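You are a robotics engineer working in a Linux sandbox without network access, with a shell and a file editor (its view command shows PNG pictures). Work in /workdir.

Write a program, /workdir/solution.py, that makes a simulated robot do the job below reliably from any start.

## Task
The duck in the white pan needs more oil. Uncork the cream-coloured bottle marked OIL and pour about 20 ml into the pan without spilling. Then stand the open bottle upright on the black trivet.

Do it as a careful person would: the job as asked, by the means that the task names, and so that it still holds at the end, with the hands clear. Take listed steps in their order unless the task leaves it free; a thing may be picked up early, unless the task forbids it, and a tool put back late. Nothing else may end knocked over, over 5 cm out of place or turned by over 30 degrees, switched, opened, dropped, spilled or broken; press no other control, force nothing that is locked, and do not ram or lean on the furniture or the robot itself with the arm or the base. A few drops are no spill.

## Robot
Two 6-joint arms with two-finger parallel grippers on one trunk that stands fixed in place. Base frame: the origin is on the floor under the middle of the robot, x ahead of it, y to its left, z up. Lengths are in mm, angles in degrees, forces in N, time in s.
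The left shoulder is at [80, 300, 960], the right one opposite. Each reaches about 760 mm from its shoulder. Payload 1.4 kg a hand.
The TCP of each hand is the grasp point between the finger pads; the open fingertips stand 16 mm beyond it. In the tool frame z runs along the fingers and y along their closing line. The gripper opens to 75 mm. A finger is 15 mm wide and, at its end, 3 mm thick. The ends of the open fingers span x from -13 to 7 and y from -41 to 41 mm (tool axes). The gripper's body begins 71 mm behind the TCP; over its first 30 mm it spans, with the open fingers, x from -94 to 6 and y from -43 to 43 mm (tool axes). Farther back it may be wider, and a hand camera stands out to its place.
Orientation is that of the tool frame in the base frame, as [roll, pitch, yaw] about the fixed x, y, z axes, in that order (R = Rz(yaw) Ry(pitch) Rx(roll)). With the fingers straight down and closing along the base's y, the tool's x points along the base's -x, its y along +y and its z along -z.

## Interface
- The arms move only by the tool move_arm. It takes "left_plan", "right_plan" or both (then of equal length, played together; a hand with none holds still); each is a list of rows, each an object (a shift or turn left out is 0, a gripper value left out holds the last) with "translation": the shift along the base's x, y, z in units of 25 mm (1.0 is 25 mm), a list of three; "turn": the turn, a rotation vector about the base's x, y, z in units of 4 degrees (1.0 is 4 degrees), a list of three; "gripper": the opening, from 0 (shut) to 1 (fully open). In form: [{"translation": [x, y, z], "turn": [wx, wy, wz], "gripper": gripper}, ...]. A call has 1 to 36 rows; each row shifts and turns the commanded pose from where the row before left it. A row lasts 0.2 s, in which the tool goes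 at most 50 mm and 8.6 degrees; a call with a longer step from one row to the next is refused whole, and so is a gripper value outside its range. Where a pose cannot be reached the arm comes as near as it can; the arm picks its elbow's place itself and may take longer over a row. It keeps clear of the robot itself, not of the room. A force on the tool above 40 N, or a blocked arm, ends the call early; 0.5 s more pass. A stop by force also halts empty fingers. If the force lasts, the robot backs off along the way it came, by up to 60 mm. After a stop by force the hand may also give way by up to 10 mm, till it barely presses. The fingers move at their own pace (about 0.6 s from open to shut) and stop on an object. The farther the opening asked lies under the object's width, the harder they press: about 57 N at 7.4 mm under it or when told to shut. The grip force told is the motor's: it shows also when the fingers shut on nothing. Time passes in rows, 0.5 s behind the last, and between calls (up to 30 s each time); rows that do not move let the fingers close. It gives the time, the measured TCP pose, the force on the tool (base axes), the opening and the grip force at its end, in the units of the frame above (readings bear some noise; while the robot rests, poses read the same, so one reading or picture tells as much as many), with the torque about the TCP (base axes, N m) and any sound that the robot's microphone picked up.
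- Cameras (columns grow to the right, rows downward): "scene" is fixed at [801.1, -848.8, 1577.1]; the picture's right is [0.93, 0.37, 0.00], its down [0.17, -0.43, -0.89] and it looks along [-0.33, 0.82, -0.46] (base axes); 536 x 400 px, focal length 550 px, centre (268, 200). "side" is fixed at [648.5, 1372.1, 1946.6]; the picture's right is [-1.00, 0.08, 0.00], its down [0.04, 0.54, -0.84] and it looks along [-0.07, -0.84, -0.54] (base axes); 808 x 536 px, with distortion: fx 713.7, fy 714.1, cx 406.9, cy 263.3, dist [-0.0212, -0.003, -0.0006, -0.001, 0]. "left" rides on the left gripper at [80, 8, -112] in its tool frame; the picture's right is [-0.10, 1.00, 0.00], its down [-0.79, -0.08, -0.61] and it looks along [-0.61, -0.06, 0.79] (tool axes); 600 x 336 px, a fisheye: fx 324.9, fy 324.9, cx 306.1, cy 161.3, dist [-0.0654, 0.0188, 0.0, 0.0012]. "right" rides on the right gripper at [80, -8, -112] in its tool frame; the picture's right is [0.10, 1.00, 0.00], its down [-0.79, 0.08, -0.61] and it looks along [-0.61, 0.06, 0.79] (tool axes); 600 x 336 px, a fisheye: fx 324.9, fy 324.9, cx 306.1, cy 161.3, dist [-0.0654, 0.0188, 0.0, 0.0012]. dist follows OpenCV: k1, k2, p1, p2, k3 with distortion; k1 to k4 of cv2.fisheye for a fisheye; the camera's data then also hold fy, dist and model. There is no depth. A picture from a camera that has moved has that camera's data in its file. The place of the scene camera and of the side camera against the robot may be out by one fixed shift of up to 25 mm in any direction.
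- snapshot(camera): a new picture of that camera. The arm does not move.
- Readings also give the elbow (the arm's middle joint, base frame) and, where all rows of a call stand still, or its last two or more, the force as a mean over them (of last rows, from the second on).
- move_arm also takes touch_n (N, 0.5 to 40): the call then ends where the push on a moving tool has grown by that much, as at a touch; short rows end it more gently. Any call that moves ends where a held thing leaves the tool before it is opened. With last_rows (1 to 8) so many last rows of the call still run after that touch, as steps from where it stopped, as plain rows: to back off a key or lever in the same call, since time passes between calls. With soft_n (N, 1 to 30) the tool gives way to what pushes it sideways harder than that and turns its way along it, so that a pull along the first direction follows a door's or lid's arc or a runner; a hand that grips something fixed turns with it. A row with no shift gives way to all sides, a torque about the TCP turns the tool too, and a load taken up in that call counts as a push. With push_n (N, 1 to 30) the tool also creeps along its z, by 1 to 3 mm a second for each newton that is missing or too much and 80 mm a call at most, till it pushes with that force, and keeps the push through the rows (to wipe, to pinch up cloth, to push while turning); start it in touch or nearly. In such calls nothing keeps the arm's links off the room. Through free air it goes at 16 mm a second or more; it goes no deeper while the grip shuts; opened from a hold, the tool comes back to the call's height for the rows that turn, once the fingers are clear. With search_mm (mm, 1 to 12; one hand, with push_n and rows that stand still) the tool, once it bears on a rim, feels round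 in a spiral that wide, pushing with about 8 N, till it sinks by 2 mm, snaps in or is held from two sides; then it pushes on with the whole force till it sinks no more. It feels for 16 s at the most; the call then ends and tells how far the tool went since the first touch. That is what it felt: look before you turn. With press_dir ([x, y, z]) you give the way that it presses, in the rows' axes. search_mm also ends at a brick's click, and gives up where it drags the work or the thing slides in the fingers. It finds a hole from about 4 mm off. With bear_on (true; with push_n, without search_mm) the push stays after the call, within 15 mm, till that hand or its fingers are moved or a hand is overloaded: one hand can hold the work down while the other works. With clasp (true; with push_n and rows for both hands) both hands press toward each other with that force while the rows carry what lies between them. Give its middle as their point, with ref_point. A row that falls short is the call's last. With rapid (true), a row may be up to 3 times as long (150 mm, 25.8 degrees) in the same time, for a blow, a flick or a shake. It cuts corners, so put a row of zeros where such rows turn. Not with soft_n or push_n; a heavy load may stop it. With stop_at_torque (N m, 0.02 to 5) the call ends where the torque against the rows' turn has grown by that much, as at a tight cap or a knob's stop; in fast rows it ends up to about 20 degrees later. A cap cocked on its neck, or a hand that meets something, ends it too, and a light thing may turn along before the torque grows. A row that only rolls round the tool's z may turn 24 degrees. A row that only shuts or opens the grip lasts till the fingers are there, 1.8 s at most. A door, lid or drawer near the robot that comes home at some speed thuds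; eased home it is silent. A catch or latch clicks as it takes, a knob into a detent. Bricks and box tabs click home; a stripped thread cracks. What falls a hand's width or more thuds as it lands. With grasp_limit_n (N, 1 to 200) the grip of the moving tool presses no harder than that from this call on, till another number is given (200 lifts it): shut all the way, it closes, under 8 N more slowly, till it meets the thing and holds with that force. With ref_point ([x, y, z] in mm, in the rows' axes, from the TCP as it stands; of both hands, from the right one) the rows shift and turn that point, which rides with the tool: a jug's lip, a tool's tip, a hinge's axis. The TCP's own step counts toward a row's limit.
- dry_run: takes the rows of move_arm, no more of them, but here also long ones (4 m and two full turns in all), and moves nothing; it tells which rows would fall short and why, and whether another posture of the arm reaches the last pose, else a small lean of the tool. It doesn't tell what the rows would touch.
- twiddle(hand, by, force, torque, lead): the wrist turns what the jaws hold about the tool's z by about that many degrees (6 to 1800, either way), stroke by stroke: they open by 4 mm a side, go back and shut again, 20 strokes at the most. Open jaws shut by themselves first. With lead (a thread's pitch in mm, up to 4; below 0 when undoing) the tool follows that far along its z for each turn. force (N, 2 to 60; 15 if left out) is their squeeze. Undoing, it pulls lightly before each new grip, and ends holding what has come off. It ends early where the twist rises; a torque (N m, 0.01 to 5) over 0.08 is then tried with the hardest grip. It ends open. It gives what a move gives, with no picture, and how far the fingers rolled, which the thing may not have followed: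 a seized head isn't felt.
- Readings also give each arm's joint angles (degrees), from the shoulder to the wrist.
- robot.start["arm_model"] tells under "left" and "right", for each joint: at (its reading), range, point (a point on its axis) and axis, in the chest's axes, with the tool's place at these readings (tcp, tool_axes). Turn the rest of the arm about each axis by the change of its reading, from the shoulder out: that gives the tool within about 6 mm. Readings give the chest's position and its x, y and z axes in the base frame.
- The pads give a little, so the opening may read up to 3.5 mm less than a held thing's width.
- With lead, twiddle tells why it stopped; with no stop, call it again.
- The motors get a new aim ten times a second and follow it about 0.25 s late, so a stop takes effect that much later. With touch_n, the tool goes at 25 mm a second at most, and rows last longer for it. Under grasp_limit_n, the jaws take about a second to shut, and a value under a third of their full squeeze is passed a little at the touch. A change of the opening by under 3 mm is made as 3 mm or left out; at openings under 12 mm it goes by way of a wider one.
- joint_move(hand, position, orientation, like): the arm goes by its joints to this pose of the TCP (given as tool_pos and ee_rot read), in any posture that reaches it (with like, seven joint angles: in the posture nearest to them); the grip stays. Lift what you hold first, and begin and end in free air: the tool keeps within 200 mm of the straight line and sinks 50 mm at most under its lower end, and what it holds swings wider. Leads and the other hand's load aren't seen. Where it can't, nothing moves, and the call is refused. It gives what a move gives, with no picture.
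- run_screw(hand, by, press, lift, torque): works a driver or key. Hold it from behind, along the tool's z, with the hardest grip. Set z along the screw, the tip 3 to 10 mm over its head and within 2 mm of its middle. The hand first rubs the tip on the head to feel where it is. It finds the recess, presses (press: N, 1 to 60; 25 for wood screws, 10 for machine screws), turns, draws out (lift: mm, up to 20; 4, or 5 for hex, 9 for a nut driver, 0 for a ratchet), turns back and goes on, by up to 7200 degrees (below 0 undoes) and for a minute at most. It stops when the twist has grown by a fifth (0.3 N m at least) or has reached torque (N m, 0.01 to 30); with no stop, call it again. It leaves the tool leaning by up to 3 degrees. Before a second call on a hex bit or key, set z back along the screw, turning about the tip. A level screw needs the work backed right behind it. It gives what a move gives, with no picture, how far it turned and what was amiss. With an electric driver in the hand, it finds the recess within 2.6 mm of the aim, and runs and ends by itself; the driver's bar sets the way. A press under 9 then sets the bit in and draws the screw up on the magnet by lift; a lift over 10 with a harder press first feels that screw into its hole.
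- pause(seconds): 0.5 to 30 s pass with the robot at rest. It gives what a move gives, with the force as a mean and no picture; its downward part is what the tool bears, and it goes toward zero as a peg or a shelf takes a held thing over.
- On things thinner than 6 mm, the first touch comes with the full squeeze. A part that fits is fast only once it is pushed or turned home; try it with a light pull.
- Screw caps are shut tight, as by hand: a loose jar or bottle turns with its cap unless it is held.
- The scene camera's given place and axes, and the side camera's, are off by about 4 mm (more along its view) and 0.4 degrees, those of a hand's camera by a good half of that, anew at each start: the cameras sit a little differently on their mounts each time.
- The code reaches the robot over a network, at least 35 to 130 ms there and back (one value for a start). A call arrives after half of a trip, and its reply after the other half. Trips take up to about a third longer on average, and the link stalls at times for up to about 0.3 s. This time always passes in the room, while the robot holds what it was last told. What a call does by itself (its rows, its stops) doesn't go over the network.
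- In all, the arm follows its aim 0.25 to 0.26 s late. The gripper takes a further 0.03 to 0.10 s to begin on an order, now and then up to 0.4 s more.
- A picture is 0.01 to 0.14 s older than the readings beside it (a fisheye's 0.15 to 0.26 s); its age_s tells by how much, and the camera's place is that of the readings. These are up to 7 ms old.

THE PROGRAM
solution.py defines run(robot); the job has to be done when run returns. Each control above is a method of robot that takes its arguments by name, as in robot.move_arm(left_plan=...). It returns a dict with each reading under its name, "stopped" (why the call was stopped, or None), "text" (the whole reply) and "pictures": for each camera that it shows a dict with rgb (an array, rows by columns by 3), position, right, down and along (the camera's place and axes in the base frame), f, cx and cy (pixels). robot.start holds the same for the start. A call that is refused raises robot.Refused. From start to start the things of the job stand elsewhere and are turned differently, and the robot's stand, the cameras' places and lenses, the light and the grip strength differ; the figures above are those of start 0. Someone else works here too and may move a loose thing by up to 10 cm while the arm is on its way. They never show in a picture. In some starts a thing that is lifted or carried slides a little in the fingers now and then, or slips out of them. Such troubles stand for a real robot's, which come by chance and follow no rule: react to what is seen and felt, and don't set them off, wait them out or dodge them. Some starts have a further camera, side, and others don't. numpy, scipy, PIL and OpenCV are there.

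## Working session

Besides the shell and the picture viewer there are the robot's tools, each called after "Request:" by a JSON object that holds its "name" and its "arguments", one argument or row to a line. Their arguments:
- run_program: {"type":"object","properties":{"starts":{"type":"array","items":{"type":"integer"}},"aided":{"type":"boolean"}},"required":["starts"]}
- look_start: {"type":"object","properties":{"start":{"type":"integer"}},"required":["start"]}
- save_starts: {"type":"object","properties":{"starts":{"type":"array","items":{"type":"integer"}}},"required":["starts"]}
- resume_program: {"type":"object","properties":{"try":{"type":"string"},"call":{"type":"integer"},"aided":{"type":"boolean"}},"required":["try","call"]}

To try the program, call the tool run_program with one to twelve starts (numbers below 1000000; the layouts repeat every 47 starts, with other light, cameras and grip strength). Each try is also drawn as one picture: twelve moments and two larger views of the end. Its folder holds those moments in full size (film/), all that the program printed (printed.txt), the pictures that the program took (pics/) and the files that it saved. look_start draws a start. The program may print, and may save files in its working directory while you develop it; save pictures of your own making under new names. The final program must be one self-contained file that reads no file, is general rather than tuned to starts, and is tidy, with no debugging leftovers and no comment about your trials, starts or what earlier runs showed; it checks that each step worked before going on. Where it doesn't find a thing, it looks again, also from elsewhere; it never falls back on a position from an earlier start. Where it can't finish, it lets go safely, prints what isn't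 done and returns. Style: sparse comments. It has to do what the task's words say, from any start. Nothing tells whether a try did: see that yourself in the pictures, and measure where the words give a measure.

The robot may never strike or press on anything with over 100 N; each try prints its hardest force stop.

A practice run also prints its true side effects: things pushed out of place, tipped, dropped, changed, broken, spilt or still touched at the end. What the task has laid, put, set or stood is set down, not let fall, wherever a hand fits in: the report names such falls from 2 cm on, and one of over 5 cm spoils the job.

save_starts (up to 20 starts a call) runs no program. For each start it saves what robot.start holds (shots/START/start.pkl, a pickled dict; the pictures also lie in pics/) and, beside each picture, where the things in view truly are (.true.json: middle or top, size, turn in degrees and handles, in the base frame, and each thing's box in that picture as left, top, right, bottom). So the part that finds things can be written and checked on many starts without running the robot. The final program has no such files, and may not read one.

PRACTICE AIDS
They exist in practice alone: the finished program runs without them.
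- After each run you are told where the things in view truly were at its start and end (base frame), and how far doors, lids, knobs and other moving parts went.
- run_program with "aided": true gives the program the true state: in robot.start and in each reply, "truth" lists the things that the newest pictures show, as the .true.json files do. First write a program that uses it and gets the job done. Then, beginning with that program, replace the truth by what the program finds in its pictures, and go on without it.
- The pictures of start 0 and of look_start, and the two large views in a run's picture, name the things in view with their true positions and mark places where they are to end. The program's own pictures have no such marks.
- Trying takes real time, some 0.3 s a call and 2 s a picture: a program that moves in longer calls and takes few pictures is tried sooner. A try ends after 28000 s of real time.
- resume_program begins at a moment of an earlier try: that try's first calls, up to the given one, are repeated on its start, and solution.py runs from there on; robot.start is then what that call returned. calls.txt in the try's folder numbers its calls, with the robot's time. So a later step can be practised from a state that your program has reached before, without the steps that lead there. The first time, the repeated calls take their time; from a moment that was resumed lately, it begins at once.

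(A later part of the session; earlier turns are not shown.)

Request:
{"name": "run_program", "arguments": {
  "starts": [1207,1019,1016,1206]
}}

```text
start 1207: the program ran to its end; ended at 147 s after 136 calls; force stops 0; side effects: oil is still touched; picture: runs/114_start1207/film.png
truly, at the start (base frame, mm): oil bottle middle [437.0, -170.0, 976.0], turned -99.0 degrees; shallow casserole pan middle [770.0, -160.0, 934.0], turned -90.0 degrees; trivet top [459.0, 35.0, 918.0], turned 96.0 degrees; trivet middle [459.0, 35.0, 909.0], turned 96.0 degrees; cork stopper middle [437.0, -170.0, 1055.0], turned -99.0 degrees; top drawer unit drawer middle [640.0, 300.0, 777.0], slid to 0.0 (shut 0.0, open 635.0); steel mixing bowl middle [715.0, 350.0, 950.0], turned -90.0 degrees; right zone key middle [624.0, -300.0, 905.0], slid to -0.0 (shut 0.0, open 2.0); middle zone key middle [624.0, -245.0, 905.0], slid to -0.0 (shut 0.0, open 2.0)
truly, at the end (base frame, mm): oil bottle middle [591.0, -263.0, 1131.0], turned -90.0 degrees; shallow casserole pan middle [770.0, -160.0, 934.0], turned -90.0 degrees; trivet top [459.0, 35.0, 918.0], turned 96.0 degrees; duck piece middle [680.0, -240.0, 921.0], turned -90.0 degrees; duck piece middle [704.0, -258.0, 924.0], turned -90.0 degrees; duck piece middle [665.0, -186.0, 921.0], turned -90.0 degrees; duck piece middle [690.0, -204.0, 923.0], turned -90.0 degrees; left zone key middle [624.0, -190.0, 905.0], slid to -0.0 (shut 0.0, open 2.0); duck piece middle [704.0, -220.0, 920.0], turned -90.0 degrees; duck piece middle [720.0, -268.0, 921.0], turned -90.0 degrees; duck piece middle [685.0, -157.0, 919.0], turned -90.0 degrees; cork stopper middle [480.0, 241.0, 913.0], turned 83.0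 degrees; duck piece middle [728.0, -244.0, 922.0], turned -90.0 degrees; duck piece middle [709.0, -173.0, 918.0], turned -90.0 degrees; plus key middle [624.0, -125.0, 905.0], slid to -0.0 (shut 0.0, open 2.0); duck piece middle [760.0, -249.0, 925.0], turned -90.0 degrees
truly, parts that move: top drawer unit drawer slides from 0 (shut) to 635 (open) mm: 0 at the start, 0 to 0 on the way, 0 at the end; right zone key slides from 0 (shut) to 2 (open) mm: -0 at the start, -0 to -0 on the way, -0 at the end; middle zone key slides from 0 (shut) to 2 (open) mm: -0 at the start, -0 to -0 on the way, -0 at the end; left zone key slides from 0 (shut) to 2 (open) mm: -0 at the start, -0 to -0 on the way, -0 at the end; plus key slides from 0 (shut) to 2 (open) mm: -0 at the start, -0 to -0 on the way, -0 at the end; minus key slides from 0 (shut) to 2 (open) mm: -0 at the start, -0 to -0 on the way, -0 at the end; hob power key slides from 0 (shut) to 2 (open) mm: -0 at the start, -0 to -0 on the way, -0 at the end
0.  55.5  4.8 93.6  1.1] F [-12.8, -1.7, -7.8]
109.3 22 [ 730.8 -265.1 1068.6] lag [  1.1 -42.5   2.9] 43 [ 2.3 -1.1 -0.2] 2.6 q [  7.   40.3   0.   67.8  -3.3  91.7 -72.5] F [7.7, 1.0, -1.1]
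  STOP 112.5 stopped in row 6 (right hand): the arm was blocked; the commanded pose is now the measured one lag before [ 0.1  1.6 36.1] [ 0.2 -6.1 -0.4]
112.5 6 [ 727.3 -220.2 1088.9] lag [  3.5 -44.9 -20.3] 49 [ 2.3  2.  -0.6] 3.1 q [ 12.1  40.6   0.   64.7  -2.2  96.8 -73.9] F [0.6, -0.3, -0.8]
116.1 15 [ 550.3 -285.4 1189.6] lag [  0.2 -45.5  -6.8] 46 [ 4.6 -4.5  4.6] 7.9 q [ 2.6  1.8  0.  85.5 17.9 91.9 -2.9] F [6.8, 2.0, 1.7]
tip
118.8 7 [ 704.6 -266.2 1141. ] lag [  3.5 -43.4 -13.9] 46 [ 4.3 -3.1  4.8] 7.2 q [ 3.8 33.2  0.  61.8  3.3 93.4  0.7] F [4.3, -0.5, 0.5]
120.5 3 [ 714.4 -256.1 1127.5] lag [  4.  -44.4 -13. ] 46 [ 4.1 -3.   4.5] 6.8 q [ 4.7 36.7  0.  57.8  5.3 93.9  1.4] F [-12.3, -1.7, -7.0]
125.5 22 [ 729.3 -254.  1067.3] lag [  1.2 -44.7   2.7] 45 [ 1.8 -0.8 -0.1] 2.0 q [  8.3  40.6   0.   67.1  -2.5  93.4 -71.9] F [6.4, 0.7, -1.2]
128.3 7 [ 741.4 -198.7 1097.4] lag [  2.1 -46.2  -7. ] 47 [ 2.1  0.4 -0.6] 2.2 q [ 13.9  44.7   0.   59.7  -5.5  98.3 -74.6] F [-6.4, -1.8, -3.4]
129.7 4 [ 750.7 -198.4 1091.5] lag [  2.4 -46.1 -11.8] 48 [ 2.5  1.4 -0.7] 3.0 q [ 13.9  47.8   0.   55.4  -4.1  98.9 -74.6] F [-7.6, -2.7, -3.1]
131.1 4 [ 751.4 -198.3 1086.9] lag [  2.1 -46.  -18. ] 49 [ 2.7  1.7 -0.7] 3.3 q [ 13.9  48.2   0.   55.1  -3.5  98.9 -74.2] F [-1.1, -0.7, -1.1]
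133.2 2 [ 751.4 -198.3 1086.6] lag [  2.1 -46.  -17.7] 49 [ 2.2  1.7 -0.6] 2.8 q [ 13.9  48.2   0.   55.1  -3.5  98.9 -74.2] F [-0.9, -0.2, -0.7]
135.2 2 [ 751.2 -198.2 1081.2] lag [  2.3 -46.1 -12.3] 48 [ 2.2  1.2 -0.7] 2.6 q [ 13.9  48.3   0.   55.7  -3.7  98.9 -74.6] F [2.3, 0.8, -0.3]
137.0 2 [ 751.1 -198.1 1079.9] lag [  2.4 -46.2 -11. ] 48 [ 2.2  1.  -0.7] 2.6 q [ 14.   48.4   0.   55.9  -3.7  98.9 -75.1] F [3.0, 1.0, 0.3]
  STOP 139.4 stopped in row 2 (right hand): the arm was blocked; the commanded pose is now the measured one lag before [  2.4 -46.2 -11. ] [ 1.8  0.9 -0.6]
139.4 2 [ 748.5 -198.  1062.2] lag [ 2.6 -0.1 17.7] 18 [ 0.3 -3.4 -0.1] 3.4 q [ 13.9  48.7   0.   56.2  -0.9  98.7 -74.6] F [0.9, -1.0, -0.9]
140.6 3 [ 750.7 -199.  1067.3] lag [ 3.   0.8 30.3] 30 [ 0.3 -5.3 -0.1] 5.3 q [ 13.8  48.7   0.   56.4  -2.7  98.6 -75.2] F [-14.0, -4.0, -4.8]
146.6 15 [ 576.  -262.4 1186.2] lag [-1.8 -1.5 33. ] 33 [ 1.4 -5.8 -0.2] 6.0 q [ 6.7  7.8  0.  80.  17.5 97.3 -2.2] F [9.2, 0.9, 3.3]

start 1019: the program ran to its end; ended at 139 s after 165 calls; force stops 0; side effects: oil is still touched; picture: runs/114_start1019/film.png
truly, at the start (base frame, mm): oil bottle middle [437.0, -170.0, 976.0], turned -99.0 degrees; shallow casserole pan middle [770.0, -160.0, 934.0], turned -90.0 degrees; trivet top [459.0, 35.0, 918.0], turned 96.0 degrees; trivet middle [459.0, 35.0, 909.0], turned 96.0 degrees; cork stopper middle [437.0, -170.0, 1055.0], turned -99.0 degrees; top drawer unit drawer middle [640.0, 300.0, 777.0], slid to 0.0 (shut 0.0, open 635.0); steel mixing bowl middle [715.0, 350.0, 950.0], turned -90.0 degrees; right zone key middle [624.0, -300.0, 905.0], slid to -0.0 (shut 0.0, open 2.0); middle zone key middle [624.0, -245.0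, 905.0], slid to -0.0 (shut 0.0, open 2.0)
truly, at the end (base frame, mm): oil bottle middle [576.0, -286.0, 1143.0], turned -90.0 degrees; shallow casserole pan middle [770.0, -160.0, 934.0], turned -90.0 degrees; trivet top [459.0, 35.0, 918.0], turned 96.0 degrees; right zone key middle [624.0, -300.0, 905.0], slid to -0.0 (shut 0.0, open 2.0); middle zone key middle [624.0, -245.0, 905.0], slid to -0.0 (shut 0.0, open 2.0); duck piece middle [680.0, -240.0, 921.0], turned -90.0 degrees; duck piece middle [704.0, -258.0, 924.0], turned -90.0 degrees; duck piece middle [665.0, -186.0, 921.0], turned -90.0 degrees; left zone key middle [624.0, -190.0, 905.0], slid to -0.0 (shut 0.0, open 2.0); cork stopper middle [476.0, 242.0, 913.0], turned 83.0 degrees; duck piece middle [690.0, -204.0, 923.0], turned -90.0 degrees; duck piece middle [704.0, -220.0, 920.0], turned -90.0 degrees; duck piece middle [720.0, -268.0, 921.0], turned -90.0 degrees; duck piece middle [728.0, -244.0, 922.0], turned -90.0 degrees; duck piece middle [685.0, -157.0, 919.0], turned -90.0 degrees; trivet middle [459.0, 35.0, 909.0], turned 96.0 degrees
truly, parts that move: top drawer unit drawer slides from 0 (shut) to 635 (open) mm: 0 at the start, 0 to 0 on the way, 0 at the end; right zone key slides from 0 (shut) to 2 (open) mm: -0 at the start, -0 to -0 on the way, -0 at the end; middle zone key slides from 0 (shut) to 2 (open) mm: -0 at the start, -0 to -0 on the way, -0 at the end; left zone key slides from 0 (shut) to 2 (open) mm: -0 at the start, -0 to -0 on the way, -0 at the end; plus key slides from 0 (shut) to 2 (open) mm: -0 at the start, -0 to -0 on the way, -0 at the end; minus key slides from 0 (shut) to 2 (open) mm: -0 at the start, -0 to -0 on the way, -0 at the end; hob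 power key slides from 0 (shut) to 2 (open) mm: -0 at the start, -0 to -0 on the way, -0 at the end
.7] 4.8 q [ 12.   42.4   0.   62.8  -5.1  97.5 -74.1] F [-2.3, -0.2, -1.4]
106.2 2 [ 737.  -220.7 1096.3] lag [ 2.6 -0.4 22. ] 22 [-0.2 -4.4 -0.5] 4.5 q [ 12.1  42.5   0.   62.9  -5.8  97.6 -74.1] F [8.4, 0.7, 1.4]
108.2 2 [ 736.9 -221.1 1095.4] lag [ 2.7  0.  22.9] 23 [-0.4 -4.6 -0.4] 4.6 q [ 12.1  42.6   0.   63.   -5.8  97.7 -74.3] F [2.6, 0.3, 0.9]
110.0 2 [ 737.1 -221.6 1094.3] lag [ 2.5  0.5 24. ] 24 [-0.1 -4.7 -0.3] 4.7 q [ 12.   42.6   0.   63.2  -5.9  97.7 -75.1] F [2.2, 0.4, -0.3]
112.0 2 [ 737.  -221.7 1093.3] lag [ 2.6  0.6 25. ] 25 [-0.3 -4.8 -0.3] 4.8 q [ 12.   42.6   0.   63.3  -5.8  97.7 -75.3] F [2.1, 0.2, -1.4]
  STOP 114.3 stopped in row 2 (right hand): the arm was blocked; the commanded pose is now the measured one lag before [ 2.6  0.6 25. ] [-0.8 -4.8 -0.1]
114.3 2 [ 734.5 -222.  1073.1] lag [ 2.5  0.3 20.2] 20 [ 0.4 -3.6 -0. ] 3.6 q [ 12.   43.    0.   64.   -3.3  97.5 -75. ] F [-0.8, -0.7, -0.4]
115.9 3 [ 736.5 -221.6 1081.8] lag [ 3.   0.2 31.7] 32 [ 0.3 -5.  -0. ] 5.0 q [ 12.   42.9   0.   64.1  -5.7  97.5 -75.5] F [-5.6, -1.8, -3.9]
119.4 2 [ 736.6 -221.3 1082.3] lag [ 2.9 -0.1 31.2] 31 [ 0.4 -4.9 -0.1] 4.9 q [ 12.   42.9   0.   64.1  -5.7  97.5 -76. ] F [-4.4, 0.1, -2.1]
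121.3 2 [ 737.  -221.2 1082.2] lag [ 2.5 -0.2 31.3] 31 [ 0.2 -4.8 -0. ] 4.8 q [ 12.1  43.    0.   64.1  -5.9  97.6 -76.4] F [-4.6, -0.5, -2.3]
123.2 2 [ 737.  -221.  1082.9] lag [ 2.5 -0.4 30.6] 31 [ 0.3 -4.9  0. ] 4.9 q [ 12.1  43.    0.   64.1  -5.9  97.6 -77. ] F [-5.4, -0.7, -3.6]
  STOP 125.6 stopped in row 2 (right hand): the arm was blocked; the commanded pose is now the measured one lag before [ 2.5 -0.4 30.6] [-0.2 -4.9  0.2]
125.6 2 [ 734.7 -220.8 1064.9] lag [ 2.3 -0.2 18. ] 18 [ 0.4 -3.5 -0.3] 3.6 q [ 12.   43.4   0.   64.4  -2.9  97.1 -76.8] F [0.3, 0.2, -0.4]
126.8 3 [ 737.6 -220.4 1073.1] lag [ 1.7 -0.8 27.8] 28 [ 0.3 -4.9 -0.5] 5.0 q [ 12.   43.4   0.   64.4  -5.1  97.1 -77.1] F [-1.1, -0.4, -3.3]
130.3 2 [ 737.7 -220.9 1072.7] lag [ 1.6 -0.3 28.2] 28 [ 0.3 -4.9 -0.5] 5.0 q [ 12.   43.5   0.   64.5  -5.2  97.1 -77.7] F [-6.9, -2.3, -3.3]
132.2 2 [ 737.8 -220.9 1073.9] lag [ 1.5 -0.3 27. ] 27 [ 0.4 -4.8 -0.5] 4.8 q [ 12.   43.5   0.   64.4  -5.3  97.1 -78.3] F [2.4, 0.6, -0.6]
134.1 2 [ 737.8 -220.9 1073.7] lag [ 1.5 -0.3 27.2] 27 [-0.  -4.9 -0.4] 4.9 q [ 12.   43.5   0.   64.4  -5.3  97.1 -78.3] F [2.1, 0.9, -1.6]
138.6 15 [ 559.9 -285.5 1186.3] lag [-1.  -1.6 30.5] 31 [ 1.6 -5.3 -0.2] 5.6 q [ 3.5  3.6  0.  84.7 16.6 94.5 -4.2] F [9.2, 1.2, 3.3]

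start 1016: the program ran to its end; ended at 151 s after 164 calls; force stops 0; side effects: oil is still touched; picture: runs/114_start1016/film.png
truly, at the start (base frame, mm): oil bottle middle [566.0, -47.0, 976.0], turned -76.0 degrees; shallow casserole pan middle [770.0, -10.0, 934.0], turned -90.0 degrees; trivet top [419.0, 148.0, 918.0], turned -72.0 degrees; trivet middle [419.0, 148.0, 909.0], turned -72.0 degrees; cork stopper middle [566.0, -47.0, 1055.0], turned -76.0 degrees; slotted turner middle [758.0, 317.0, 916.0], turned -2.0 degrees; top drawer unit drawer middle [640.0, 450.0, 777.0], slid to 0.0 (shut 0.0, open 635.0)
truly, at the end (base frame, mm): oil bottle middle [610.0, -122.0, 1152.0], turned -77.0 degrees; shallow casserole pan middle [770.0, -10.0, 934.0], turned -90.0 degrees; trivet top [419.0, 148.0, 918.0], turned -72.0 degrees; duck piece middle [680.0, -90.0, 921.0], turned -90.0 degrees; duck piece middle [704.0, -108.0, 924.0], turned -90.0 degrees; middle zone key middle [624.0, -95.0, 905.0], slid to -0.0 (shut 0.0, open 2.0); right zone key middle [624.0, -150.0, 905.0], slid to -0.0 (shut 0.0, open 2.0); duck piece middle [665.0, -36.0, 921.0], turned -90.0 degrees; duck piece middle [690.0, -54.0, 923.0], turned -90.0 degrees; duck piece middle [704.0, -70.0, 920.0], turned -90.0 degrees; duck piece middle [720.0, -118.0, 921.0], turned -90.0 degrees; left zone key middle [624.0, -40.0, 905.0], slid to -0.0 (shut 0.0, open 2.0); duck piece middle [728.0, -94.0, 922.0], turned -90.0 degrees; duck piece middle [685.0, -7.0, 919.0], turned -90.0 degrees; trivet middle [419.0, 148.0, 909.0], turned -72.0 degrees; duck piece middle [709.0, -23.0, 918.0], turned -90.0 degrees
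truly, parts that move: top drawer unit drawer slides from 0 (shut) to 635 (open) mm: 0 at the start, 0 to 0 on the way, 0 at the end; middle zone key slides from 0 (shut) to 2 (open) mm: -0 at the start, -0 to -0 on the way, -0 at the end; right zone key slides from 0 (shut) to 2 (open) mm: -0 at the start, -0 to -0 on the way, -0 at the end; left zone key slides from 0 (shut) to 2 (open) mm: -0 at the start, -0 to -0 on the way, -0 at the end; plus key slides from 0 (shut) to 2 (open) mm: -0 at the start, -0 to -0 on the way, -0 at the end; minus key slides from 0 (shut) to 2 (open) mm: -0 at the start, -0 to -0 on the way, -0 at the end; hob power key slides from 0 (shut) to 2 (open) mm: -0 at the start, -0 to -0 on the way, -0 at the end
30 [ 2.  -5.2  0.1] 5.6 q [17.2 41.9  0.  54.6  4.3 94.7  1.4] F [-13.5, -4.3, -7.0]
115.8 22 [ 711.4 -110.7 1058.9] lag [ 2.5  0.3 26.1] 26 [ 0.3 -5.   0. ] 5.0 q [ 20.4  42.2   0.   68.1  -7.   92.5 -72. ] F [0.1, -0.2, -0.9]
118.3 5 [ 750.1 -111.9 1056.4] lag [ 2.4  0.9 28.6] 29 [ 0.5 -4.9 -0.2] 4.9 q [ 20.5  53.9   0.   51.4  -5.1  98.2 -74.3] F [-5.3, -3.2, -3.1]
119.5 3 [ 755.4 -109.  1053.4] lag [ 2.6  0.5 29.4] 30 [ 1.  -4.7 -0.5] 4.8 q [ 20.6  56.1   0.   47.9  -4.1  98.5 -74.2] F [-9.5, -4.5, -3.9]
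120.6 2 [ 756.3 -109.1 1055.2] lag [ 1.8  0.2 22.4] 23 [ 0.8 -4.3 -0.1] 4.4 q [ 20.7  56.5   0.   47.   -3.9  99.  -73.5] F [0.8, -0.8, 0.0]
123.0 2 [ 755.7 -109.2 1048.7] lag [ 2.4  0.3 28.9] 29 [ 0.6 -5.  -0.1] 5.1 q [ 20.7  56.6   0.   47.8  -4.   99.  -73.5] F [-5.0, -2.5, -1.6]
125.2 2 [ 755.7 -109.  1048.5] lag [ 2.4  0.1 29.1] 29 [ 0.4 -5.1  0. ] 5.1 q [ 20.7  56.6   0.   47.9  -4.   99.  -73.8] F [-8.9, -4.1, -2.4]
127.5 2 [ 755.8 -109.1 1048.7] lag [ 2.3  0.2 28.9] 29 [ 0.3 -5.1  0.1] 5.1 q [ 20.7  56.6   0.   47.9  -4.   99.  -74.2] F [-7.2, -3.1, -2.4]
129.6 2 [ 755.9 -109.2 1049.2] lag [ 2.2  0.3 28.4] 29 [ 0.4 -5.1  0.1] 5.1 q [ 20.7  56.6   0.   47.9  -4.   99.  -74.8] F [-2.7, -0.7, -1.2]
131.7 2 [ 756.  -109.3 1049.1] lag [ 2.1  0.4 28.5] 29 [ 0.1 -5.2  0.1] 5.2 q [ 20.7  56.6   0.   47.9  -4.   99.  -75. ] F [-2.4, -0.6, -1.5]
133.9 2 [ 756.5 -109.2 1049.4] lag [ 1.6  0.3 28.2] 28 [ 0.3 -5.2 -0.2] 5.2 q [ 20.6  56.6   0.   47.9  -4.   98.5 -75.7] F [-0.2, -0.9, -1.2]
136.0 2 [ 756.8 -109.1 1047.6] lag [ 1.3  0.2 30. ] 30 [ 0.2 -4.9 -0.1] 4.9 q [ 20.6  56.6   0.   48.6  -5.1  98.5 -76.2] F [-3.5, -2.0, -0.6]
138.1 2 [ 756.6 -108.8 1048.5] lag [ 1.5 -0.1 29.1] 29 [ 0.3 -4.8 -0.1] 4.8 q [ 20.7  56.6   0.   48.6  -5.1  98.5 -76.8] F [3.2, 0.1, -2.0]
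140.2 2 [ 756.8 -108.7 1048.4] lag [ 1.3 -0.2 29.2] 29 [ 0.5 -4.8 -0.2] 4.8 q [ 20.7  56.6   0.   48.6  -5.1  98.5 -77.5] F [-1.5, -1.3, -1.6]
142.3 2 [ 756.8 -108.7 1048.5] lag [ 1.3 -0.2 29.1] 29 [ 0.1 -4.9 -0. ] 4.9 q [ 20.7  56.6   0.   48.6  -5.1  98.5 -77.6] F [-2.9, -0.8, -2.4]
144.5 2 [ 756.9 -108.7 1048.8] lag [ 1.2 -0.2 28.8] 29 [ 0.3 -4.9 -0. ] 4.9 q [ 20.7  56.7   0.   48.6  -5.1  98.5 -78.3] F [-3.9, -2.1, -3.0]
146.6 2 [ 757.  -108.9 1048.9] lag [ 1.1  0.  28.7] 29 [ 0. -5.  0.] 5.0 q [ 20.7  56.7   0.   48.6  -5.1  98.5 -78.5] F [-1.0, -0.9, -1.2]
150.9 13 [ 604.4 -121.1 1170.9] lag [-5.1  0.8 31.4] 32 [ 2.2 -4.9  0.2] 5.4 q [21.1 19.7  0.  69.2 15.5 99.7 -1.4] F [7.3, 2.3, 2.6]

start 1206: the program ran to its end; ended at 133 s after 155 calls; force stops 0; side effects: oil is still touched; picture: runs/114_start1206/film.png
truly, at the start (base frame, mm): oil bottle middle [501.0, -173.0, 976.0], turned 82.0 degrees; shallow casserole pan middle [820.0, -210.0, 934.0], turned -90.0 degrees; trivet top [472.0, -9.0, 918.0], turned 147.0 degrees; cork stopper middle [501.0, -173.0, 1055.0], turned 82.0 degrees; trivet middle [472.0, -9.0, 909.0], turned 147.0 degrees; middle zone key middle [674.0, -295.0, 905.0], slid to -0.0 (shut 0.0, open 2.0); right zone key middle [674.0, -350.0, 905.0], slid to -0.0 (shut 0.0, open 2.0); left zone key middle [674.0, -240.0, 905.0], slid to -0.0 (shut 0.0, open 2.0); plus key middle [674.0, -175.0, 905.0], slid to -0.0 (shut 0.0, open 2.0); top drawer unit drawer middle [690.0, 250.0, 777.0], slid to 0.0 (shut 0.0, open 635.0); minus key middle [674.0, -135.0, 905.0], slid to -0.0 (shut 0.0, open 2.0); duck piece middle [715.0, -236.0, 921.0], turned -90.0 degrees; hob power key middle [674.0, -90.0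, 905.0], slid to -0.0 (shut 0.0, open 2.0); duck piece middle [730.0, -290.0, 921.0], turned -90.0 degrees; top pan drawer unit pan drawer middle [689.0, -450.0, 776.0], slid to 0.0 (shut 0.0, open 635.0); duck piece middle [735.0, -207.0, 919.0], turned -90.0 degrees
truly, at the end (base frame, mm): oil bottle middle [628.0, -334.0, 1152.0], turned 84.0 degrees; shallow casserole pan middle [820.0, -210.0, 934.0], turned -90.0 degrees; trivet top [472.0, -9.0, 918.0], turned 147.0 degrees; cork stopper middle [478.0, 195.0, 913.0], turned -102.0 degrees; right zone key middle [674.0, -350.0, 905.0], slid to -0.0 (shut 0.0, open 2.0); duck piece middle [730.0, -290.0, 921.0], turned -90.0 degrees; duck piece middle [754.0, -308.0, 924.0], turned -90.0 degrees; duck piece middle [715.0, -236.0, 921.0], turned -90.0 degrees; duck piece middle [740.0, -254.0, 923.0], turned -90.0 degrees; duck piece middle [754.0, -270.0, 920.0], turned -90.0 degrees; duck piece middle [770.0, -318.0, 921.0], turned -90.0 degrees; duck piece middle [778.0, -294.0, 922.0], turned -90.0 degrees; trivet middle [472.0, -9.0, 909.0], turned 147.0 degrees; duck piece middle [735.0, -207.0, 919.0], turned -90.0 degrees; duck piece middle [759.0, -223.0, 918.0], turned -90.0 degrees; duck piece middle [810.0, -299.0, 925.0], turned -90.0 degrees
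truly, parts that move: middle zone key slides from 0 (shut) to 2 (open) mm: -0 at the start, -0 to -0 on the way, -0 at the end; right zone key slides from 0 (shut) to 2 (open) mm: -0 at the start, -0 to -0 on the way, -0 at the end; left zone key slides from 0 (shut) to 2 (open) mm: -0 at the start, -0 to -0 on the way, -0 at the end; plus key slides from 0 (shut) to 2 (open) mm: -0 at the start, -0 to -0 on the way, -0 at the end; top drawer unit drawer slides from 0 (shut) to 635 (open) mm: 0 at the start, 0 to 0 on the way, 0 at the end; minus key slides from 0 (shut) to 2 (open) mm: -0 at the start, -0 to -0 on the way, -0 at the end; hob power key slides from 0 (shut) to 2 (open) mm: -0 at the start, -0 to -0 on the way, -0 at the end; top pan drawer unit pan drawer slides from 0 (shut) to 635 (open) mm: 0 at the start, 0 to 0 on the way, 0 at the end
.2] 27 [ 0.2 -4.7 -0.1] 4.7 q [-0.6 39.9  0.  56.7  3.9 93.4  2.5] F [-9.6, 0.0, -6.8]
100.2 22 [ 761.  -316.5 1068.3] lag [ 2.6  3.5 27.3] 28 [-1.1 -4.6  0.4] 4.7 q [  2.6  48.6   0.   54.9  -0.5  92.3 -71.2] F [3.5, 0.0, -0.8]
102.6 5 [ 760.3 -318.7 1059.4] lag [-0.4  0.5 39.4] 39 [-1.  -5.7 -0.4] 5.8 q [  3.5  48.8   0.   58.7  -6.2  96.7 -73.3] F [1.2, 0.2, -2.3]
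104.0 4 [ 763.8 -320.8 1073.2] lag [ 2.1  0.1 28.7] 29 [-0.7 -4.7 -0.4] 4.7 q [  3.6  49.6   0.   56.3  -6.8  97.9 -73.3] F [-8.1, -1.1, -2.5]
105.4 4 [ 772.3 -320.8 1066. ] lag [ 2.1  0.1 27.1] 27 [-0.3 -4.1 -0.3] 4.1 q [  3.5  52.6   0.   51.9  -5.   97.8 -73.1] F [-9.8, -0.4, -4.5]
107.6 2 [ 772.4 -320.9 1066.2] lag [ 2.   0.2 26.9] 27 [-0.6 -4.  -0.3] 4.1 q [  3.5  52.6   0.   51.8  -5.   97.7 -73.3] F [-7.0, -0.6, -3.6]
109.5 2 [ 772.4 -320.8 1066.3] lag [ 2.   0.1 26.8] 27 [-1.1 -4.  -0.2] 4.1 q [  3.5  52.6   0.   51.8  -5.   97.7 -73.3] F [-5.3, -1.3, -3.3]
111.3 2 [ 772.6 -320.9 1066.7] lag [ 1.8  0.2 26.4] 26 [-1.1 -4.  -0.2] 4.2 q [  3.5  52.6   0.   51.8  -5.   97.7 -73.8] F [-3.6, 0.7, -2.0]
113.4 2 [ 773.1 -321.4 1066.2] lag [ 1.3  0.7 26.9] 27 [-1.1 -4.  -0.1] 4.2 q [  3.5  52.8   0.   51.7  -5.   97.7 -74.3] F [1.2, 0.2, -1.1]
115.3 2 [ 773.1 -321.  1066.1] lag [ 1.3  0.3 27. ] 27 [-1.2 -4.  -0.1] 4.2 q [  3.5  52.9   0.   51.7  -5.   97.8 -74.7] F [-6.6, -0.5, -2.1]
117.3 2 [ 773.2 -321.2 1066.4] lag [ 1.2  0.5 26.7] 27 [-1.2 -4.1 -0.1] 4.2 q [  3.5  52.9   0.   51.6  -5.   97.8 -75.2] F [-3.4, -0.2, -2.3]
119.3 2 [ 773.5 -320.9 1066.6] lag [ 0.9  0.2 26.5] 27 [-1.  -4.1 -0. ] 4.2 q [  3.5  52.9   0.   51.6  -5.   97.7 -75.9] F [10.6, -0.8, -0.4]
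121.1 2 [ 773.4 -321.1 1066.2] lag [ 1.   0.4 26.9] 27 [-1.1 -4.2 -0. ] 4.3 q [  3.5  52.9   0.   51.7  -5.   97.8 -76.4] F [-4.7, -0.2, -2.5]
123.0 2 [ 773.5 -321.2 1066.4] lag [ 0.9  0.5 26.7] 27 [-1.  -4.2 -0. ] 4.4 q [  3.5  52.9   0.   51.7  -5.   97.8 -76.8] F [-4.4, 0.7, -1.8]
124.9 2 [ 773.5 -321.  1066.3] lag [ 0.9  0.3 26.8] 27 [-1.1 -4.2  0.1] 4.4 q [  3.5  52.9   0.   51.7  -5.   97.8 -77.2] F [-4.1, -0.4, -1.8]
126.8 2 [ 773.6 -321.  1066.3] lag [ 0.8  0.3 26.8] 27 [-1.1 -4.3  0.1] 4.4 q [  3.5  53.    0.   51.7  -4.9  97.8 -77.7] F [2.6, -0.4, -0.1]
128.7 2 [ 773.7 -321.1 1066.4] lag [ 0.7  0.4 26.7] 27 [-1.2 -4.4  0.1] 4.5 q [  3.5  53.    0.   51.8  -4.9  97.8 -78.2] F [1.6, -0.6, -0.9]
132.7 13 [ 618.6 -332.3 1178.9] lag [-0.7 -1.  32.2] 32 [ 0.3 -5.2  0.1] 5.2 q [-0.8 16.8  0.  71.3 16.5 98.4 -0.4] F [8.0, 1.4, 2.7]
```

```bash
cd /workdir; cat runs/114_start1019/printed.txt | cut -c1-150 | head -20; grep -n "11[0-9]\.[0-9] s" runs/114_start1019/calls.txt | grep -v snap; cat > dev/p_stop.py <<'E'
import numpy as np
from scipy.spatial.transform import Rotation as Ro
def run(robot):
    S={'x':robot.start}; home=np.array(robot.start['right_tool_pos'])
    def P(): return np.array(S['x']['right_tool_pos'])
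    def Z(): return Ro.from_euler('xyz',S['x']['right_ee_rot'],degrees=True).as_matrix()[:,2]
    R0=Ro.from_euler('xyz',S['x']['right_ee_rot'],degrees=True)
    def move(rows,**k):
        S['x']=robot.move_arm(right_plan=[{'translation':(np.array(s)/25).tolist(),'turn':(np.array(t)/4).tolist()} for s,t in rows],**k)
        return bool(S['x']['stopped'])
    O=np.zeros(3)
    def back():
        for _ in range(2):
            d=home-P(); w=np.degrees((R0*Ro.from_euler('xyz',S['x']['right_ee_rot'],degrees=True).inv()).as_rotvec())
            if np.linalg.norm(d)>10: move([(d/3,w/3)]*3)
    for name,rows,k in [('base',lambda t:[(O,t),(O,O)],{}),('one row',lambda t:[(O,t)],{}),('rapid',lambda t:[(O,t),(O,O)],{'rapid':True}),
                        ('touch',lambda t:[(O,t),(O,O)],{'touch_n':40}),('torque',lambda t:[(O,t),(O,O)],{'stop_at_torque':5}),
                        ('soft',lambda t:[(O,t),(O,O)],{'soft_n':30}),('dip',lambda t:[(O+[0,0,3],t),(O-[0,0,3],O)],{}),('base',lambda t:[(O,t),(O,O)],{})]:
        out=[]
        for i in range(16):
            t0=S['x']['t']; s=move(rows((-0.5 if i%8<4 else 0.5)*Z()),**k)
            out.append(('STOP' if s else '')+'%.0f'%(P()[2]-home[2]))
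            if s: back()
        print(name,'%.1f s'%(S['x']['t']-t0),*out)
        back()
E
cp dev/p_stop.py solution.py
```

```text
tip
91.7 12 [ 718.7 -281.6 1116.3] lag [ 3.9 -1.4 31.7] 32 [ 0.6 -4.6 -0.5] 4.6 q [ 2.5 37.9  0.  57.5  5.6 93.5 -1. ] F [-14.2, -0.5, -8.2]
93.4 3 [ 720.5 -288.7 1122.4] lag [ 5.1 -1.  25. ] 25 [ 0.7 -4.6 -0.3] 4.7 q [ 1.7 38.1  0.  56.6  5.4 93.1  1.4] F [-7.8, 0.7, -2.8]
98.4 22 [ 724.9 -289.4 1069.1] lag [ 0.7 -0.3 42.9] 43 [-0.7 -6.3  0.2] 6.3 q [  5.   38.5   0.   70.8  -4.7  91.7 -72.1] F [7.2, 0.7, -1.2]
101.5 8 [ 731.5 -221.3 1112.1] lag [ 2.5 -0.4 28.3] 28 [-0.4 -4.8 -0.4] 4.8 q [ 11.9  40.4   0.   63.8  -5.7  96.8 -74.3] F [-10.9, -2.5, -5.2]
102.9 4 [ 735.6 -220.8 1097.1] lag [ 3.2 -0.4 27.8] 28 [-0.  -4.8 -0.6] 4.9 q [ 12.   42.2   0.   62.9  -5.   97.4 -74.1] F [-7.3, -2.2, -4.9]
104.1 3 [ 736.2 -220.8 1095.8] lag [ 3.4 -0.3 22.5] 23 [ 0.3 -4.8 -0.7] 4.8 q [ 12.   42.4   0.   62.8  -5.1  97.5 -74.1] F [-2.3, -0.2, -1.4]
106.2 2 [ 737.  -220.7 1096.3] lag [ 2.6 -0.4 22. ] 22 [-0.2 -4.4 -0.5] 4.5 q [ 12.1  42.5   0.   62.9  -5.8  97.6 -74.1] F [8.4, 0.7, 1.4]
108.2 2 [ 736.9 -221.1 1095.4] lag [ 2.7  0.  22.9] 23 [-0.4 -4.6 -0.4] 4.6 q [ 12.1  42.6   0.   63.   -5.8  97.7 -74.3] F [2.6, 0.3, 0.9]
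110.0 2 [ 737.1 -221.6 1094.3] lag [ 2.5  0.5 24. ] 24 [-0.1 -4.7 -0.3] 4.7 q [ 12.   42.6   0.   63.2  -5.9  97.7 -75.1] F [2.2, 0.4, -0.3]
112.0 2 [ 737.  -221.7 1093.3] lag [ 2.6  0.6 25. ] 25 [-0.3 -4.8 -0.3] 4.8 q [ 12.   42.6   0.   63.3  -5.8  97.7 -75.3] F [2.1, 0.2, -1.4]
  STOP 114.3 stopped in row 2 (right hand): the arm was blocked; the commanded pose is now the measured one lag before [ 2.6  0.6 25. ] [-0.8 -4.8 -0.
114.3 2 [ 734.5 -222.  1073.1] lag [ 2.5  0.3 20.2] 20 [ 0.4 -3.6 -0. ] 3.6 q [ 12.   43.    0.   64.   -3.3  97.5 -75. ] F [-0.8, -0.7, -0.4]
115.9 3 [ 736.5 -221.6 1081.8] lag [ 3.   0.2 31.7] 32 [ 0.3 -5.  -0. ] 5.0 q [ 12.   42.9   0.   64.1  -5.7  97.5 -75.5] F [-5.6, -1.8, -3.9]
119.4 2 [ 736.6 -221.3 1082.3] lag [ 2.9 -0.1 31.2] 31 [ 0.4 -4.9 -0.1] 4.9 q [ 12.   42.9   0.   64.1  -5.7  97.5 -76. ] F [-4.4, 0.1, -2.1]
121.3 2 [ 737.  -221.2 1082.2] lag [ 2.5 -0.2 31.3] 31 [ 0.2 -4.8 -0. ] 4.8 q [ 12.1  43.    0.   64.1  -5.9  97.6 -76.4] F [-4.6, -0.5, -2.3]
123.2 2 [ 737.  -221.  1082.9] lag [ 2.5 -0.4 30.6] 31 [ 0.3 -4.9  0. ] 4.9 q [ 12.1  43.    0.   64.1  -5.9  97.6 -77. ] F [-5.4, -0.7, -3.6]
  STOP 125.6 stopped in row 2 (right hand): the arm was blocked; the commanded pose is now the measured one lag before [ 2.5 -0.4 30.6] [-0.2 -4.9  0.
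125.6 2 [ 734.7 -220.8 1064.9] lag [ 2.3 -0.2 18. ] 18 [ 0.4 -3.5 -0.3] 3.6 q [ 12.   43.4   0.   64.4  -2.9  97.1 -76.8] F [0.3, 0.2, -0.4]
126.8 3 [ 737.6 -220.4 1073.1] lag [ 1.7 -0.8 27.8] 28 [ 0.3 -4.9 -0.5] 5.0 q [ 12.   43.4   0.   64.4  -5.1  97.1 -77.1] F [-1.1, -0.4, -3.3]
101:101 110.0 s move_arm
107:107 112.0 s move_arm
113:113 114.3 s move_arm
114:114 115.9 s move_arm
115:115 117.5 s pause
121:121 119.4 s move_arm
```

Request:
{"name": "resume_program", "arguments": {
  "try": "114_start1019",
  "call": 107
}}

```text
start 1019: the program ran to its end; ended at 286 s after 158 calls; force stops 0; side effects: oil tipped; oil is still touched; picture: runs/115_start1019/film.png
truly, at the start (base frame, mm): oil bottle middle [437.0, -170.0, 976.0], turned -99.0 degrees; shallow casserole pan middle [770.0, -160.0, 934.0], turned -90.0 degrees; trivet top [459.0, 35.0, 918.0], turned 96.0 degrees; trivet middle [459.0, 35.0, 909.0], turned 96.0 degrees; cork stopper middle [437.0, -170.0, 1055.0], turned -99.0 degrees; top drawer unit drawer middle [640.0, 300.0, 777.0], slid to 0.0 (shut 0.0, open 635.0); steel mixing bowl middle [715.0, 350.0, 950.0], turned -90.0 degrees; right zone key middle [624.0, -300.0, 905.0], slid to -0.0 (shut 0.0, open 2.0); middle zone key middle [624.0, -245.0, 905.0], slid to -0.0 (shut 0.0, open 2.0)
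truly, at the end (base frame, mm): oil bottle middle [762.0, -229.0, 1018.0], turned -36.0 degrees; shallow casserole pan middle [770.0, -160.0, 934.0], turned -90.0 degrees; trivet top [459.0, 35.0, 918.0], turned 96.0 degrees; duck piece middle [760.0, -249.0, 925.0], turned -90.0 degrees; duck piece middle [761.0, -220.0, 918.0], turned -90.0 degrees; duck piece middle [788.0, -205.0, 924.0], turned -90.0 degrees; duck piece middle [765.0, -192.0, 922.0], turned -90.0 degrees; duck piece middle [728.0, -244.0, 922.0], turned -90.0 degrees; duck piece middle [806.0, -218.0, 923.0], turned -90.0 degrees; duck piece middle [792.0, -250.0, 919.0], turned -90.0 degrees; duck piece middle [704.0, -220.0, 920.0], turned -90.0 degrees; duck piece middle [704.0, -258.0, 924.0], turned -90.0 degrees; duck piece middle [774.0, -274.0, 924.0], turned -90.0 degrees; duck piece middle [720.0, -268.0, 921.0], turned -90.0 degrees; duck piece middle [690.0, -204.0, 923.0], turned -90.0 degrees; duck piece middle [803.0, -265.0, 924.0], turned -90.0 degrees
truly, parts that move: top drawer unit drawer slides from 0 (shut) to 635 (open) mm: 0 at the start, 0 to 0 on the way, 0 at the end; right zone key slides from 0 (shut) to 2 (open) mm: -0 at the start, -0 to -0 on the way, -0 at the end; middle zone key slides from 0 (shut) to 2 (open) mm: -0 at the start, -0 to -0 on the way, -0 at the end; left zone key slides from 0 (shut) to 2 (open) mm: -0 at the start, -0 to -0 on the way, -0 at the end; plus key slides from 0 (shut) to 2 (open) mm: -0 at the start, -0 to -0 on the way, -0 at the end; minus key slides from 0 (shut) to 2 (open) mm: -0 at the start, -0 to -0 on the way, -0 at the end; hob power key slides from 0 (shut) to 2 (open) mm: -0 at the start, -0 to -0 on the way, -0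 at the end
base 1.0 s STOP-20 -16 -18 -20 -21 -21 -21 -22 -21 -23 -23 -24 -24 -24 -24 -24
one row 0.8 s -25 -25 -30 -30 -30 -30 -31 -31 -31 -30 -30 -30 -30 -30 -31 -31
rapid 1.0 s -28 -28 -28 -30 -30 -30 -30 -31 -31 -32 -33 -32 -32 -34 -34 -34
touch 1.0 s -32 -32 -33 -34 -34 -34 -35 -35 -35 -35 -35 -35 -35 -35 -36 -36
torque 1.0 s -49 -52 -52 -55 -56 -56 -56 -57 -56 -56 -56 -54 -54 -56 -56 -57
soft 1.1 s STOP-17 -35 -35 -34 -35 -35 -35 -38 -38 -37 -37 -39 -40 -40 -40 -40
dip 1.1 s -6 -5 -4 -3 STOP-24 STOP-36 -17 STOP-36 -32 -31 -31 -32 -32 -32 -34 -33
base 1.0 s STOP-42 STOP-45 -57 -58 -58 -59 -59 -60 -60 -59 -59 -59 -59 -59 -59 -59
```

```bash
cd /workdir; cat > dev/p_stop.py <<'E'
import numpy as np
from scipy.spatial.transform import Rotation as Ro
FIRST=0
def run(robot):
    S={'x':robot.start}; home=np.array(robot.start['right_tool_pos']); up=0
    def P(): return np.array(S['x']['right_tool_pos'])
    def Z(): return Ro.from_euler('xyz',S['x']['right_ee_rot'],degrees=True).as_matrix()[:,2]
    def move(rows,**k):
        S['x']=robot.move_arm(right_plan=[{'translation':(np.array(s)/25).tolist(),'turn':(np.array(t)/4).tolist()} for s,t in rows],**k)
        return bool(S['x']['stopped'])
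    O=np.zeros(3); U=np.array([0,0,0.5])
    for name,rows,k in [('touch',lambda t:[(U,t),(O,O)],{'touch_n':40}),('rapid',lambda t:[(U,t),(O,O)],{'rapid':True}),('one row',lambda t:[(U,t)],{}),
                        ('torque',lambda t:[(U,t),(O,O)],{'stop_at_torque':5}),('base',lambda t:[(U,t),(O,O)],{})][FIRST:]:
        for i in range(8):
            t0=S['x']['t']; s=move(rows((-0.5 if i%8<4 else 0.5)*Z()),**k); up+=0.5
            print(name,'%.1f s'%(S['x']['t']-t0),'lag +%.1f'%(up-(P()[2]-home[2])),S['x']['right_joint angles'][-1],S['x']['stopped'])
            if s: return
E
cp dev/p_stop.py solution.py
```

```text
(no output)
```

Request:
{"name": "resume_program", "arguments": {
  "try": "114_start1019",
  "call": 107
}}

```text
start 1019: the program ran to its end; ended at 118 s after 5 calls; force stops 0; side effects: oil tipped; oil is still touched; picture: runs/116_start1019/film.png
truly, at the start (base frame, mm): oil bottle middle [437.0, -170.0, 976.0], turned -99.0 degrees; shallow casserole pan middle [770.0, -160.0, 934.0], turned -90.0 degrees; trivet top [459.0, 35.0, 918.0], turned 96.0 degrees; trivet middle [459.0, 35.0, 909.0], turned 96.0 degrees; cork stopper middle [437.0, -170.0, 1055.0], turned -99.0 degrees; top drawer unit drawer middle [640.0, 300.0, 777.0], slid to 0.0 (shut 0.0, open 635.0); steel mixing bowl middle [715.0, 350.0, 950.0], turned -90.0 degrees; right zone key middle [624.0, -300.0, 905.0], slid to -0.0 (shut 0.0, open 2.0); middle zone key middle [624.0, -245.0, 905.0], slid to -0.0 (shut 0.0, open 2.0)
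truly, at the end (base frame, mm): oil bottle middle [756.0, -232.0, 1034.0], turned -34.0 degrees; shallow casserole pan middle [770.0, -160.0, 934.0], turned -90.0 degrees; trivet top [459.0, 35.0, 918.0], turned 96.0 degrees; duck piece middle [760.0, -249.0, 925.0], turned -90.0 degrees; duck piece middle [761.0, -220.0, 918.0], turned -90.0 degrees; duck piece middle [728.0, -244.0, 922.0], turned -90.0 degrees; duck piece middle [788.0, -205.0, 924.0], turned -90.0 degrees; duck piece middle [765.0, -192.0, 922.0], turned -90.0 degrees; duck piece middle [704.0, -258.0, 924.0], turned -90.0 degrees; duck piece middle [704.0, -220.0, 920.0], turned -90.0 degrees; duck piece middle [792.0, -250.0, 919.0], turned -90.0 degrees; duck piece middle [720.0, -268.0, 921.0], turned -90.0 degrees; duck piece middle [774.0, -274.0, 924.0], turned -90.0 degrees; duck piece middle [806.0, -218.0, 923.0], turned -90.0 degrees; duck piece middle [690.0, -204.0, 923.0], turned -90.0 degrees; duck piece middle [680.0, -240.0, 921.0], turned -90.0 degrees
truly, parts that move: top drawer unit drawer slides from 0 (shut) to 635 (open) mm: 0 at the start, 0 to 0 on the way, 0 at the end; right zone key slides from 0 (shut) to 2 (open) mm: -0 at the start, -0 to -0 on the way, -0 at the end; middle zone key slides from 0 (shut) to 2 (open) mm: -0 at the start, -0 to -0 on the way, -0 at the end
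touch 1.0 s lag +0.8 -75.9 None
touch 1.0 s lag +1.4 -76.5 None
touch 1.0 s lag +1.9 -76.6 None
touch 1.0 s lag +1.3 -77.2 None
touch 1.5 s lag +19.9 -76.5 stopped in row 2 (right hand): the arm was blocked; the commanded pose is now the measured one
```

```bash
cd /workdir; sed -i 's/^FIRST=0/FIRST=2/' dev/p_stop.py; cp dev/p_stop.py solution.py
```

```text
(no output)
```

Request:
{"name": "resume_program", "arguments": {
  "try": "114_start1019",
  "call": 107
}}

```text
start 1019: the program ran to its end; ended at 115 s after 3 calls; force stops 0; side effects: oil tipped; oil is still touched; picture: runs/117_start1019/film.png
truly, at the start (base frame, mm): oil bottle middle [437.0, -170.0, 976.0], turned -99.0 degrees; shallow casserole pan middle [770.0, -160.0, 934.0], turned -90.0 degrees; trivet top [459.0, 35.0, 918.0], turned 96.0 degrees; trivet middle [459.0, 35.0, 909.0], turned 96.0 degrees; cork stopper middle [437.0, -170.0, 1055.0], turned -99.0 degrees; top drawer unit drawer middle [640.0, 300.0, 777.0], slid to 0.0 (shut 0.0, open 635.0); steel mixing bowl middle [715.0, 350.0, 950.0], turned -90.0 degrees; right zone key middle [624.0, -300.0, 905.0], slid to -0.0 (shut 0.0, open 2.0); middle zone key middle [624.0, -245.0, 905.0], slid to -0.0 (shut 0.0, open 2.0)
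truly, at the end (base frame, mm): oil bottle middle [756.0, -232.0, 1033.0], turned -35.0 degrees; shallow casserole pan middle [770.0, -160.0, 934.0], turned -90.0 degrees; trivet top [459.0, 35.0, 918.0], turned 96.0 degrees; duck piece middle [760.0, -249.0, 925.0], turned -90.0 degrees; duck piece middle [761.0, -220.0, 918.0], turned -90.0 degrees; duck piece middle [728.0, -244.0, 922.0], turned -90.0 degrees; duck piece middle [788.0, -205.0, 924.0], turned -90.0 degrees; duck piece middle [765.0, -192.0, 922.0], turned -90.0 degrees; duck piece middle [704.0, -258.0, 924.0], turned -90.0 degrees; duck piece middle [704.0, -220.0, 920.0], turned -90.0 degrees; duck piece middle [720.0, -268.0, 921.0], turned -90.0 degrees; duck piece middle [792.0, -250.0, 919.0], turned -90.0 degrees; duck piece middle [774.0, -274.0, 924.0], turned -90.0 degrees; duck piece middle [806.0, -218.0, 923.0], turned -90.0 degrees; duck piece middle [690.0, -204.0, 923.0], turned -90.0 degrees; duck piece middle [680.0, -240.0, 921.0], turned -90.0 degrees
truly, parts that move: top drawer unit drawer slides from 0 (shut) to 635 (open) mm: 0 at the start, 0 to 0 on the way, 0 at the end; right zone key slides from 0 (shut) to 2 (open) mm: -0 at the start, -0 to -0 on the way, -0 at the end; middle zone key slides from 0 (shut) to 2 (open) mm: -0 at the start, -0 to -0 on the way, -0 at the end
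one row 0.8 s lag +0.9 -75.9 None
one row 0.8 s lag +1.3 -76.5 None
one row 1.3 s lag +20.1 -75.8 stopped in row 1 (right hand): the arm was blocked; the commanded pose is now the measured one
```

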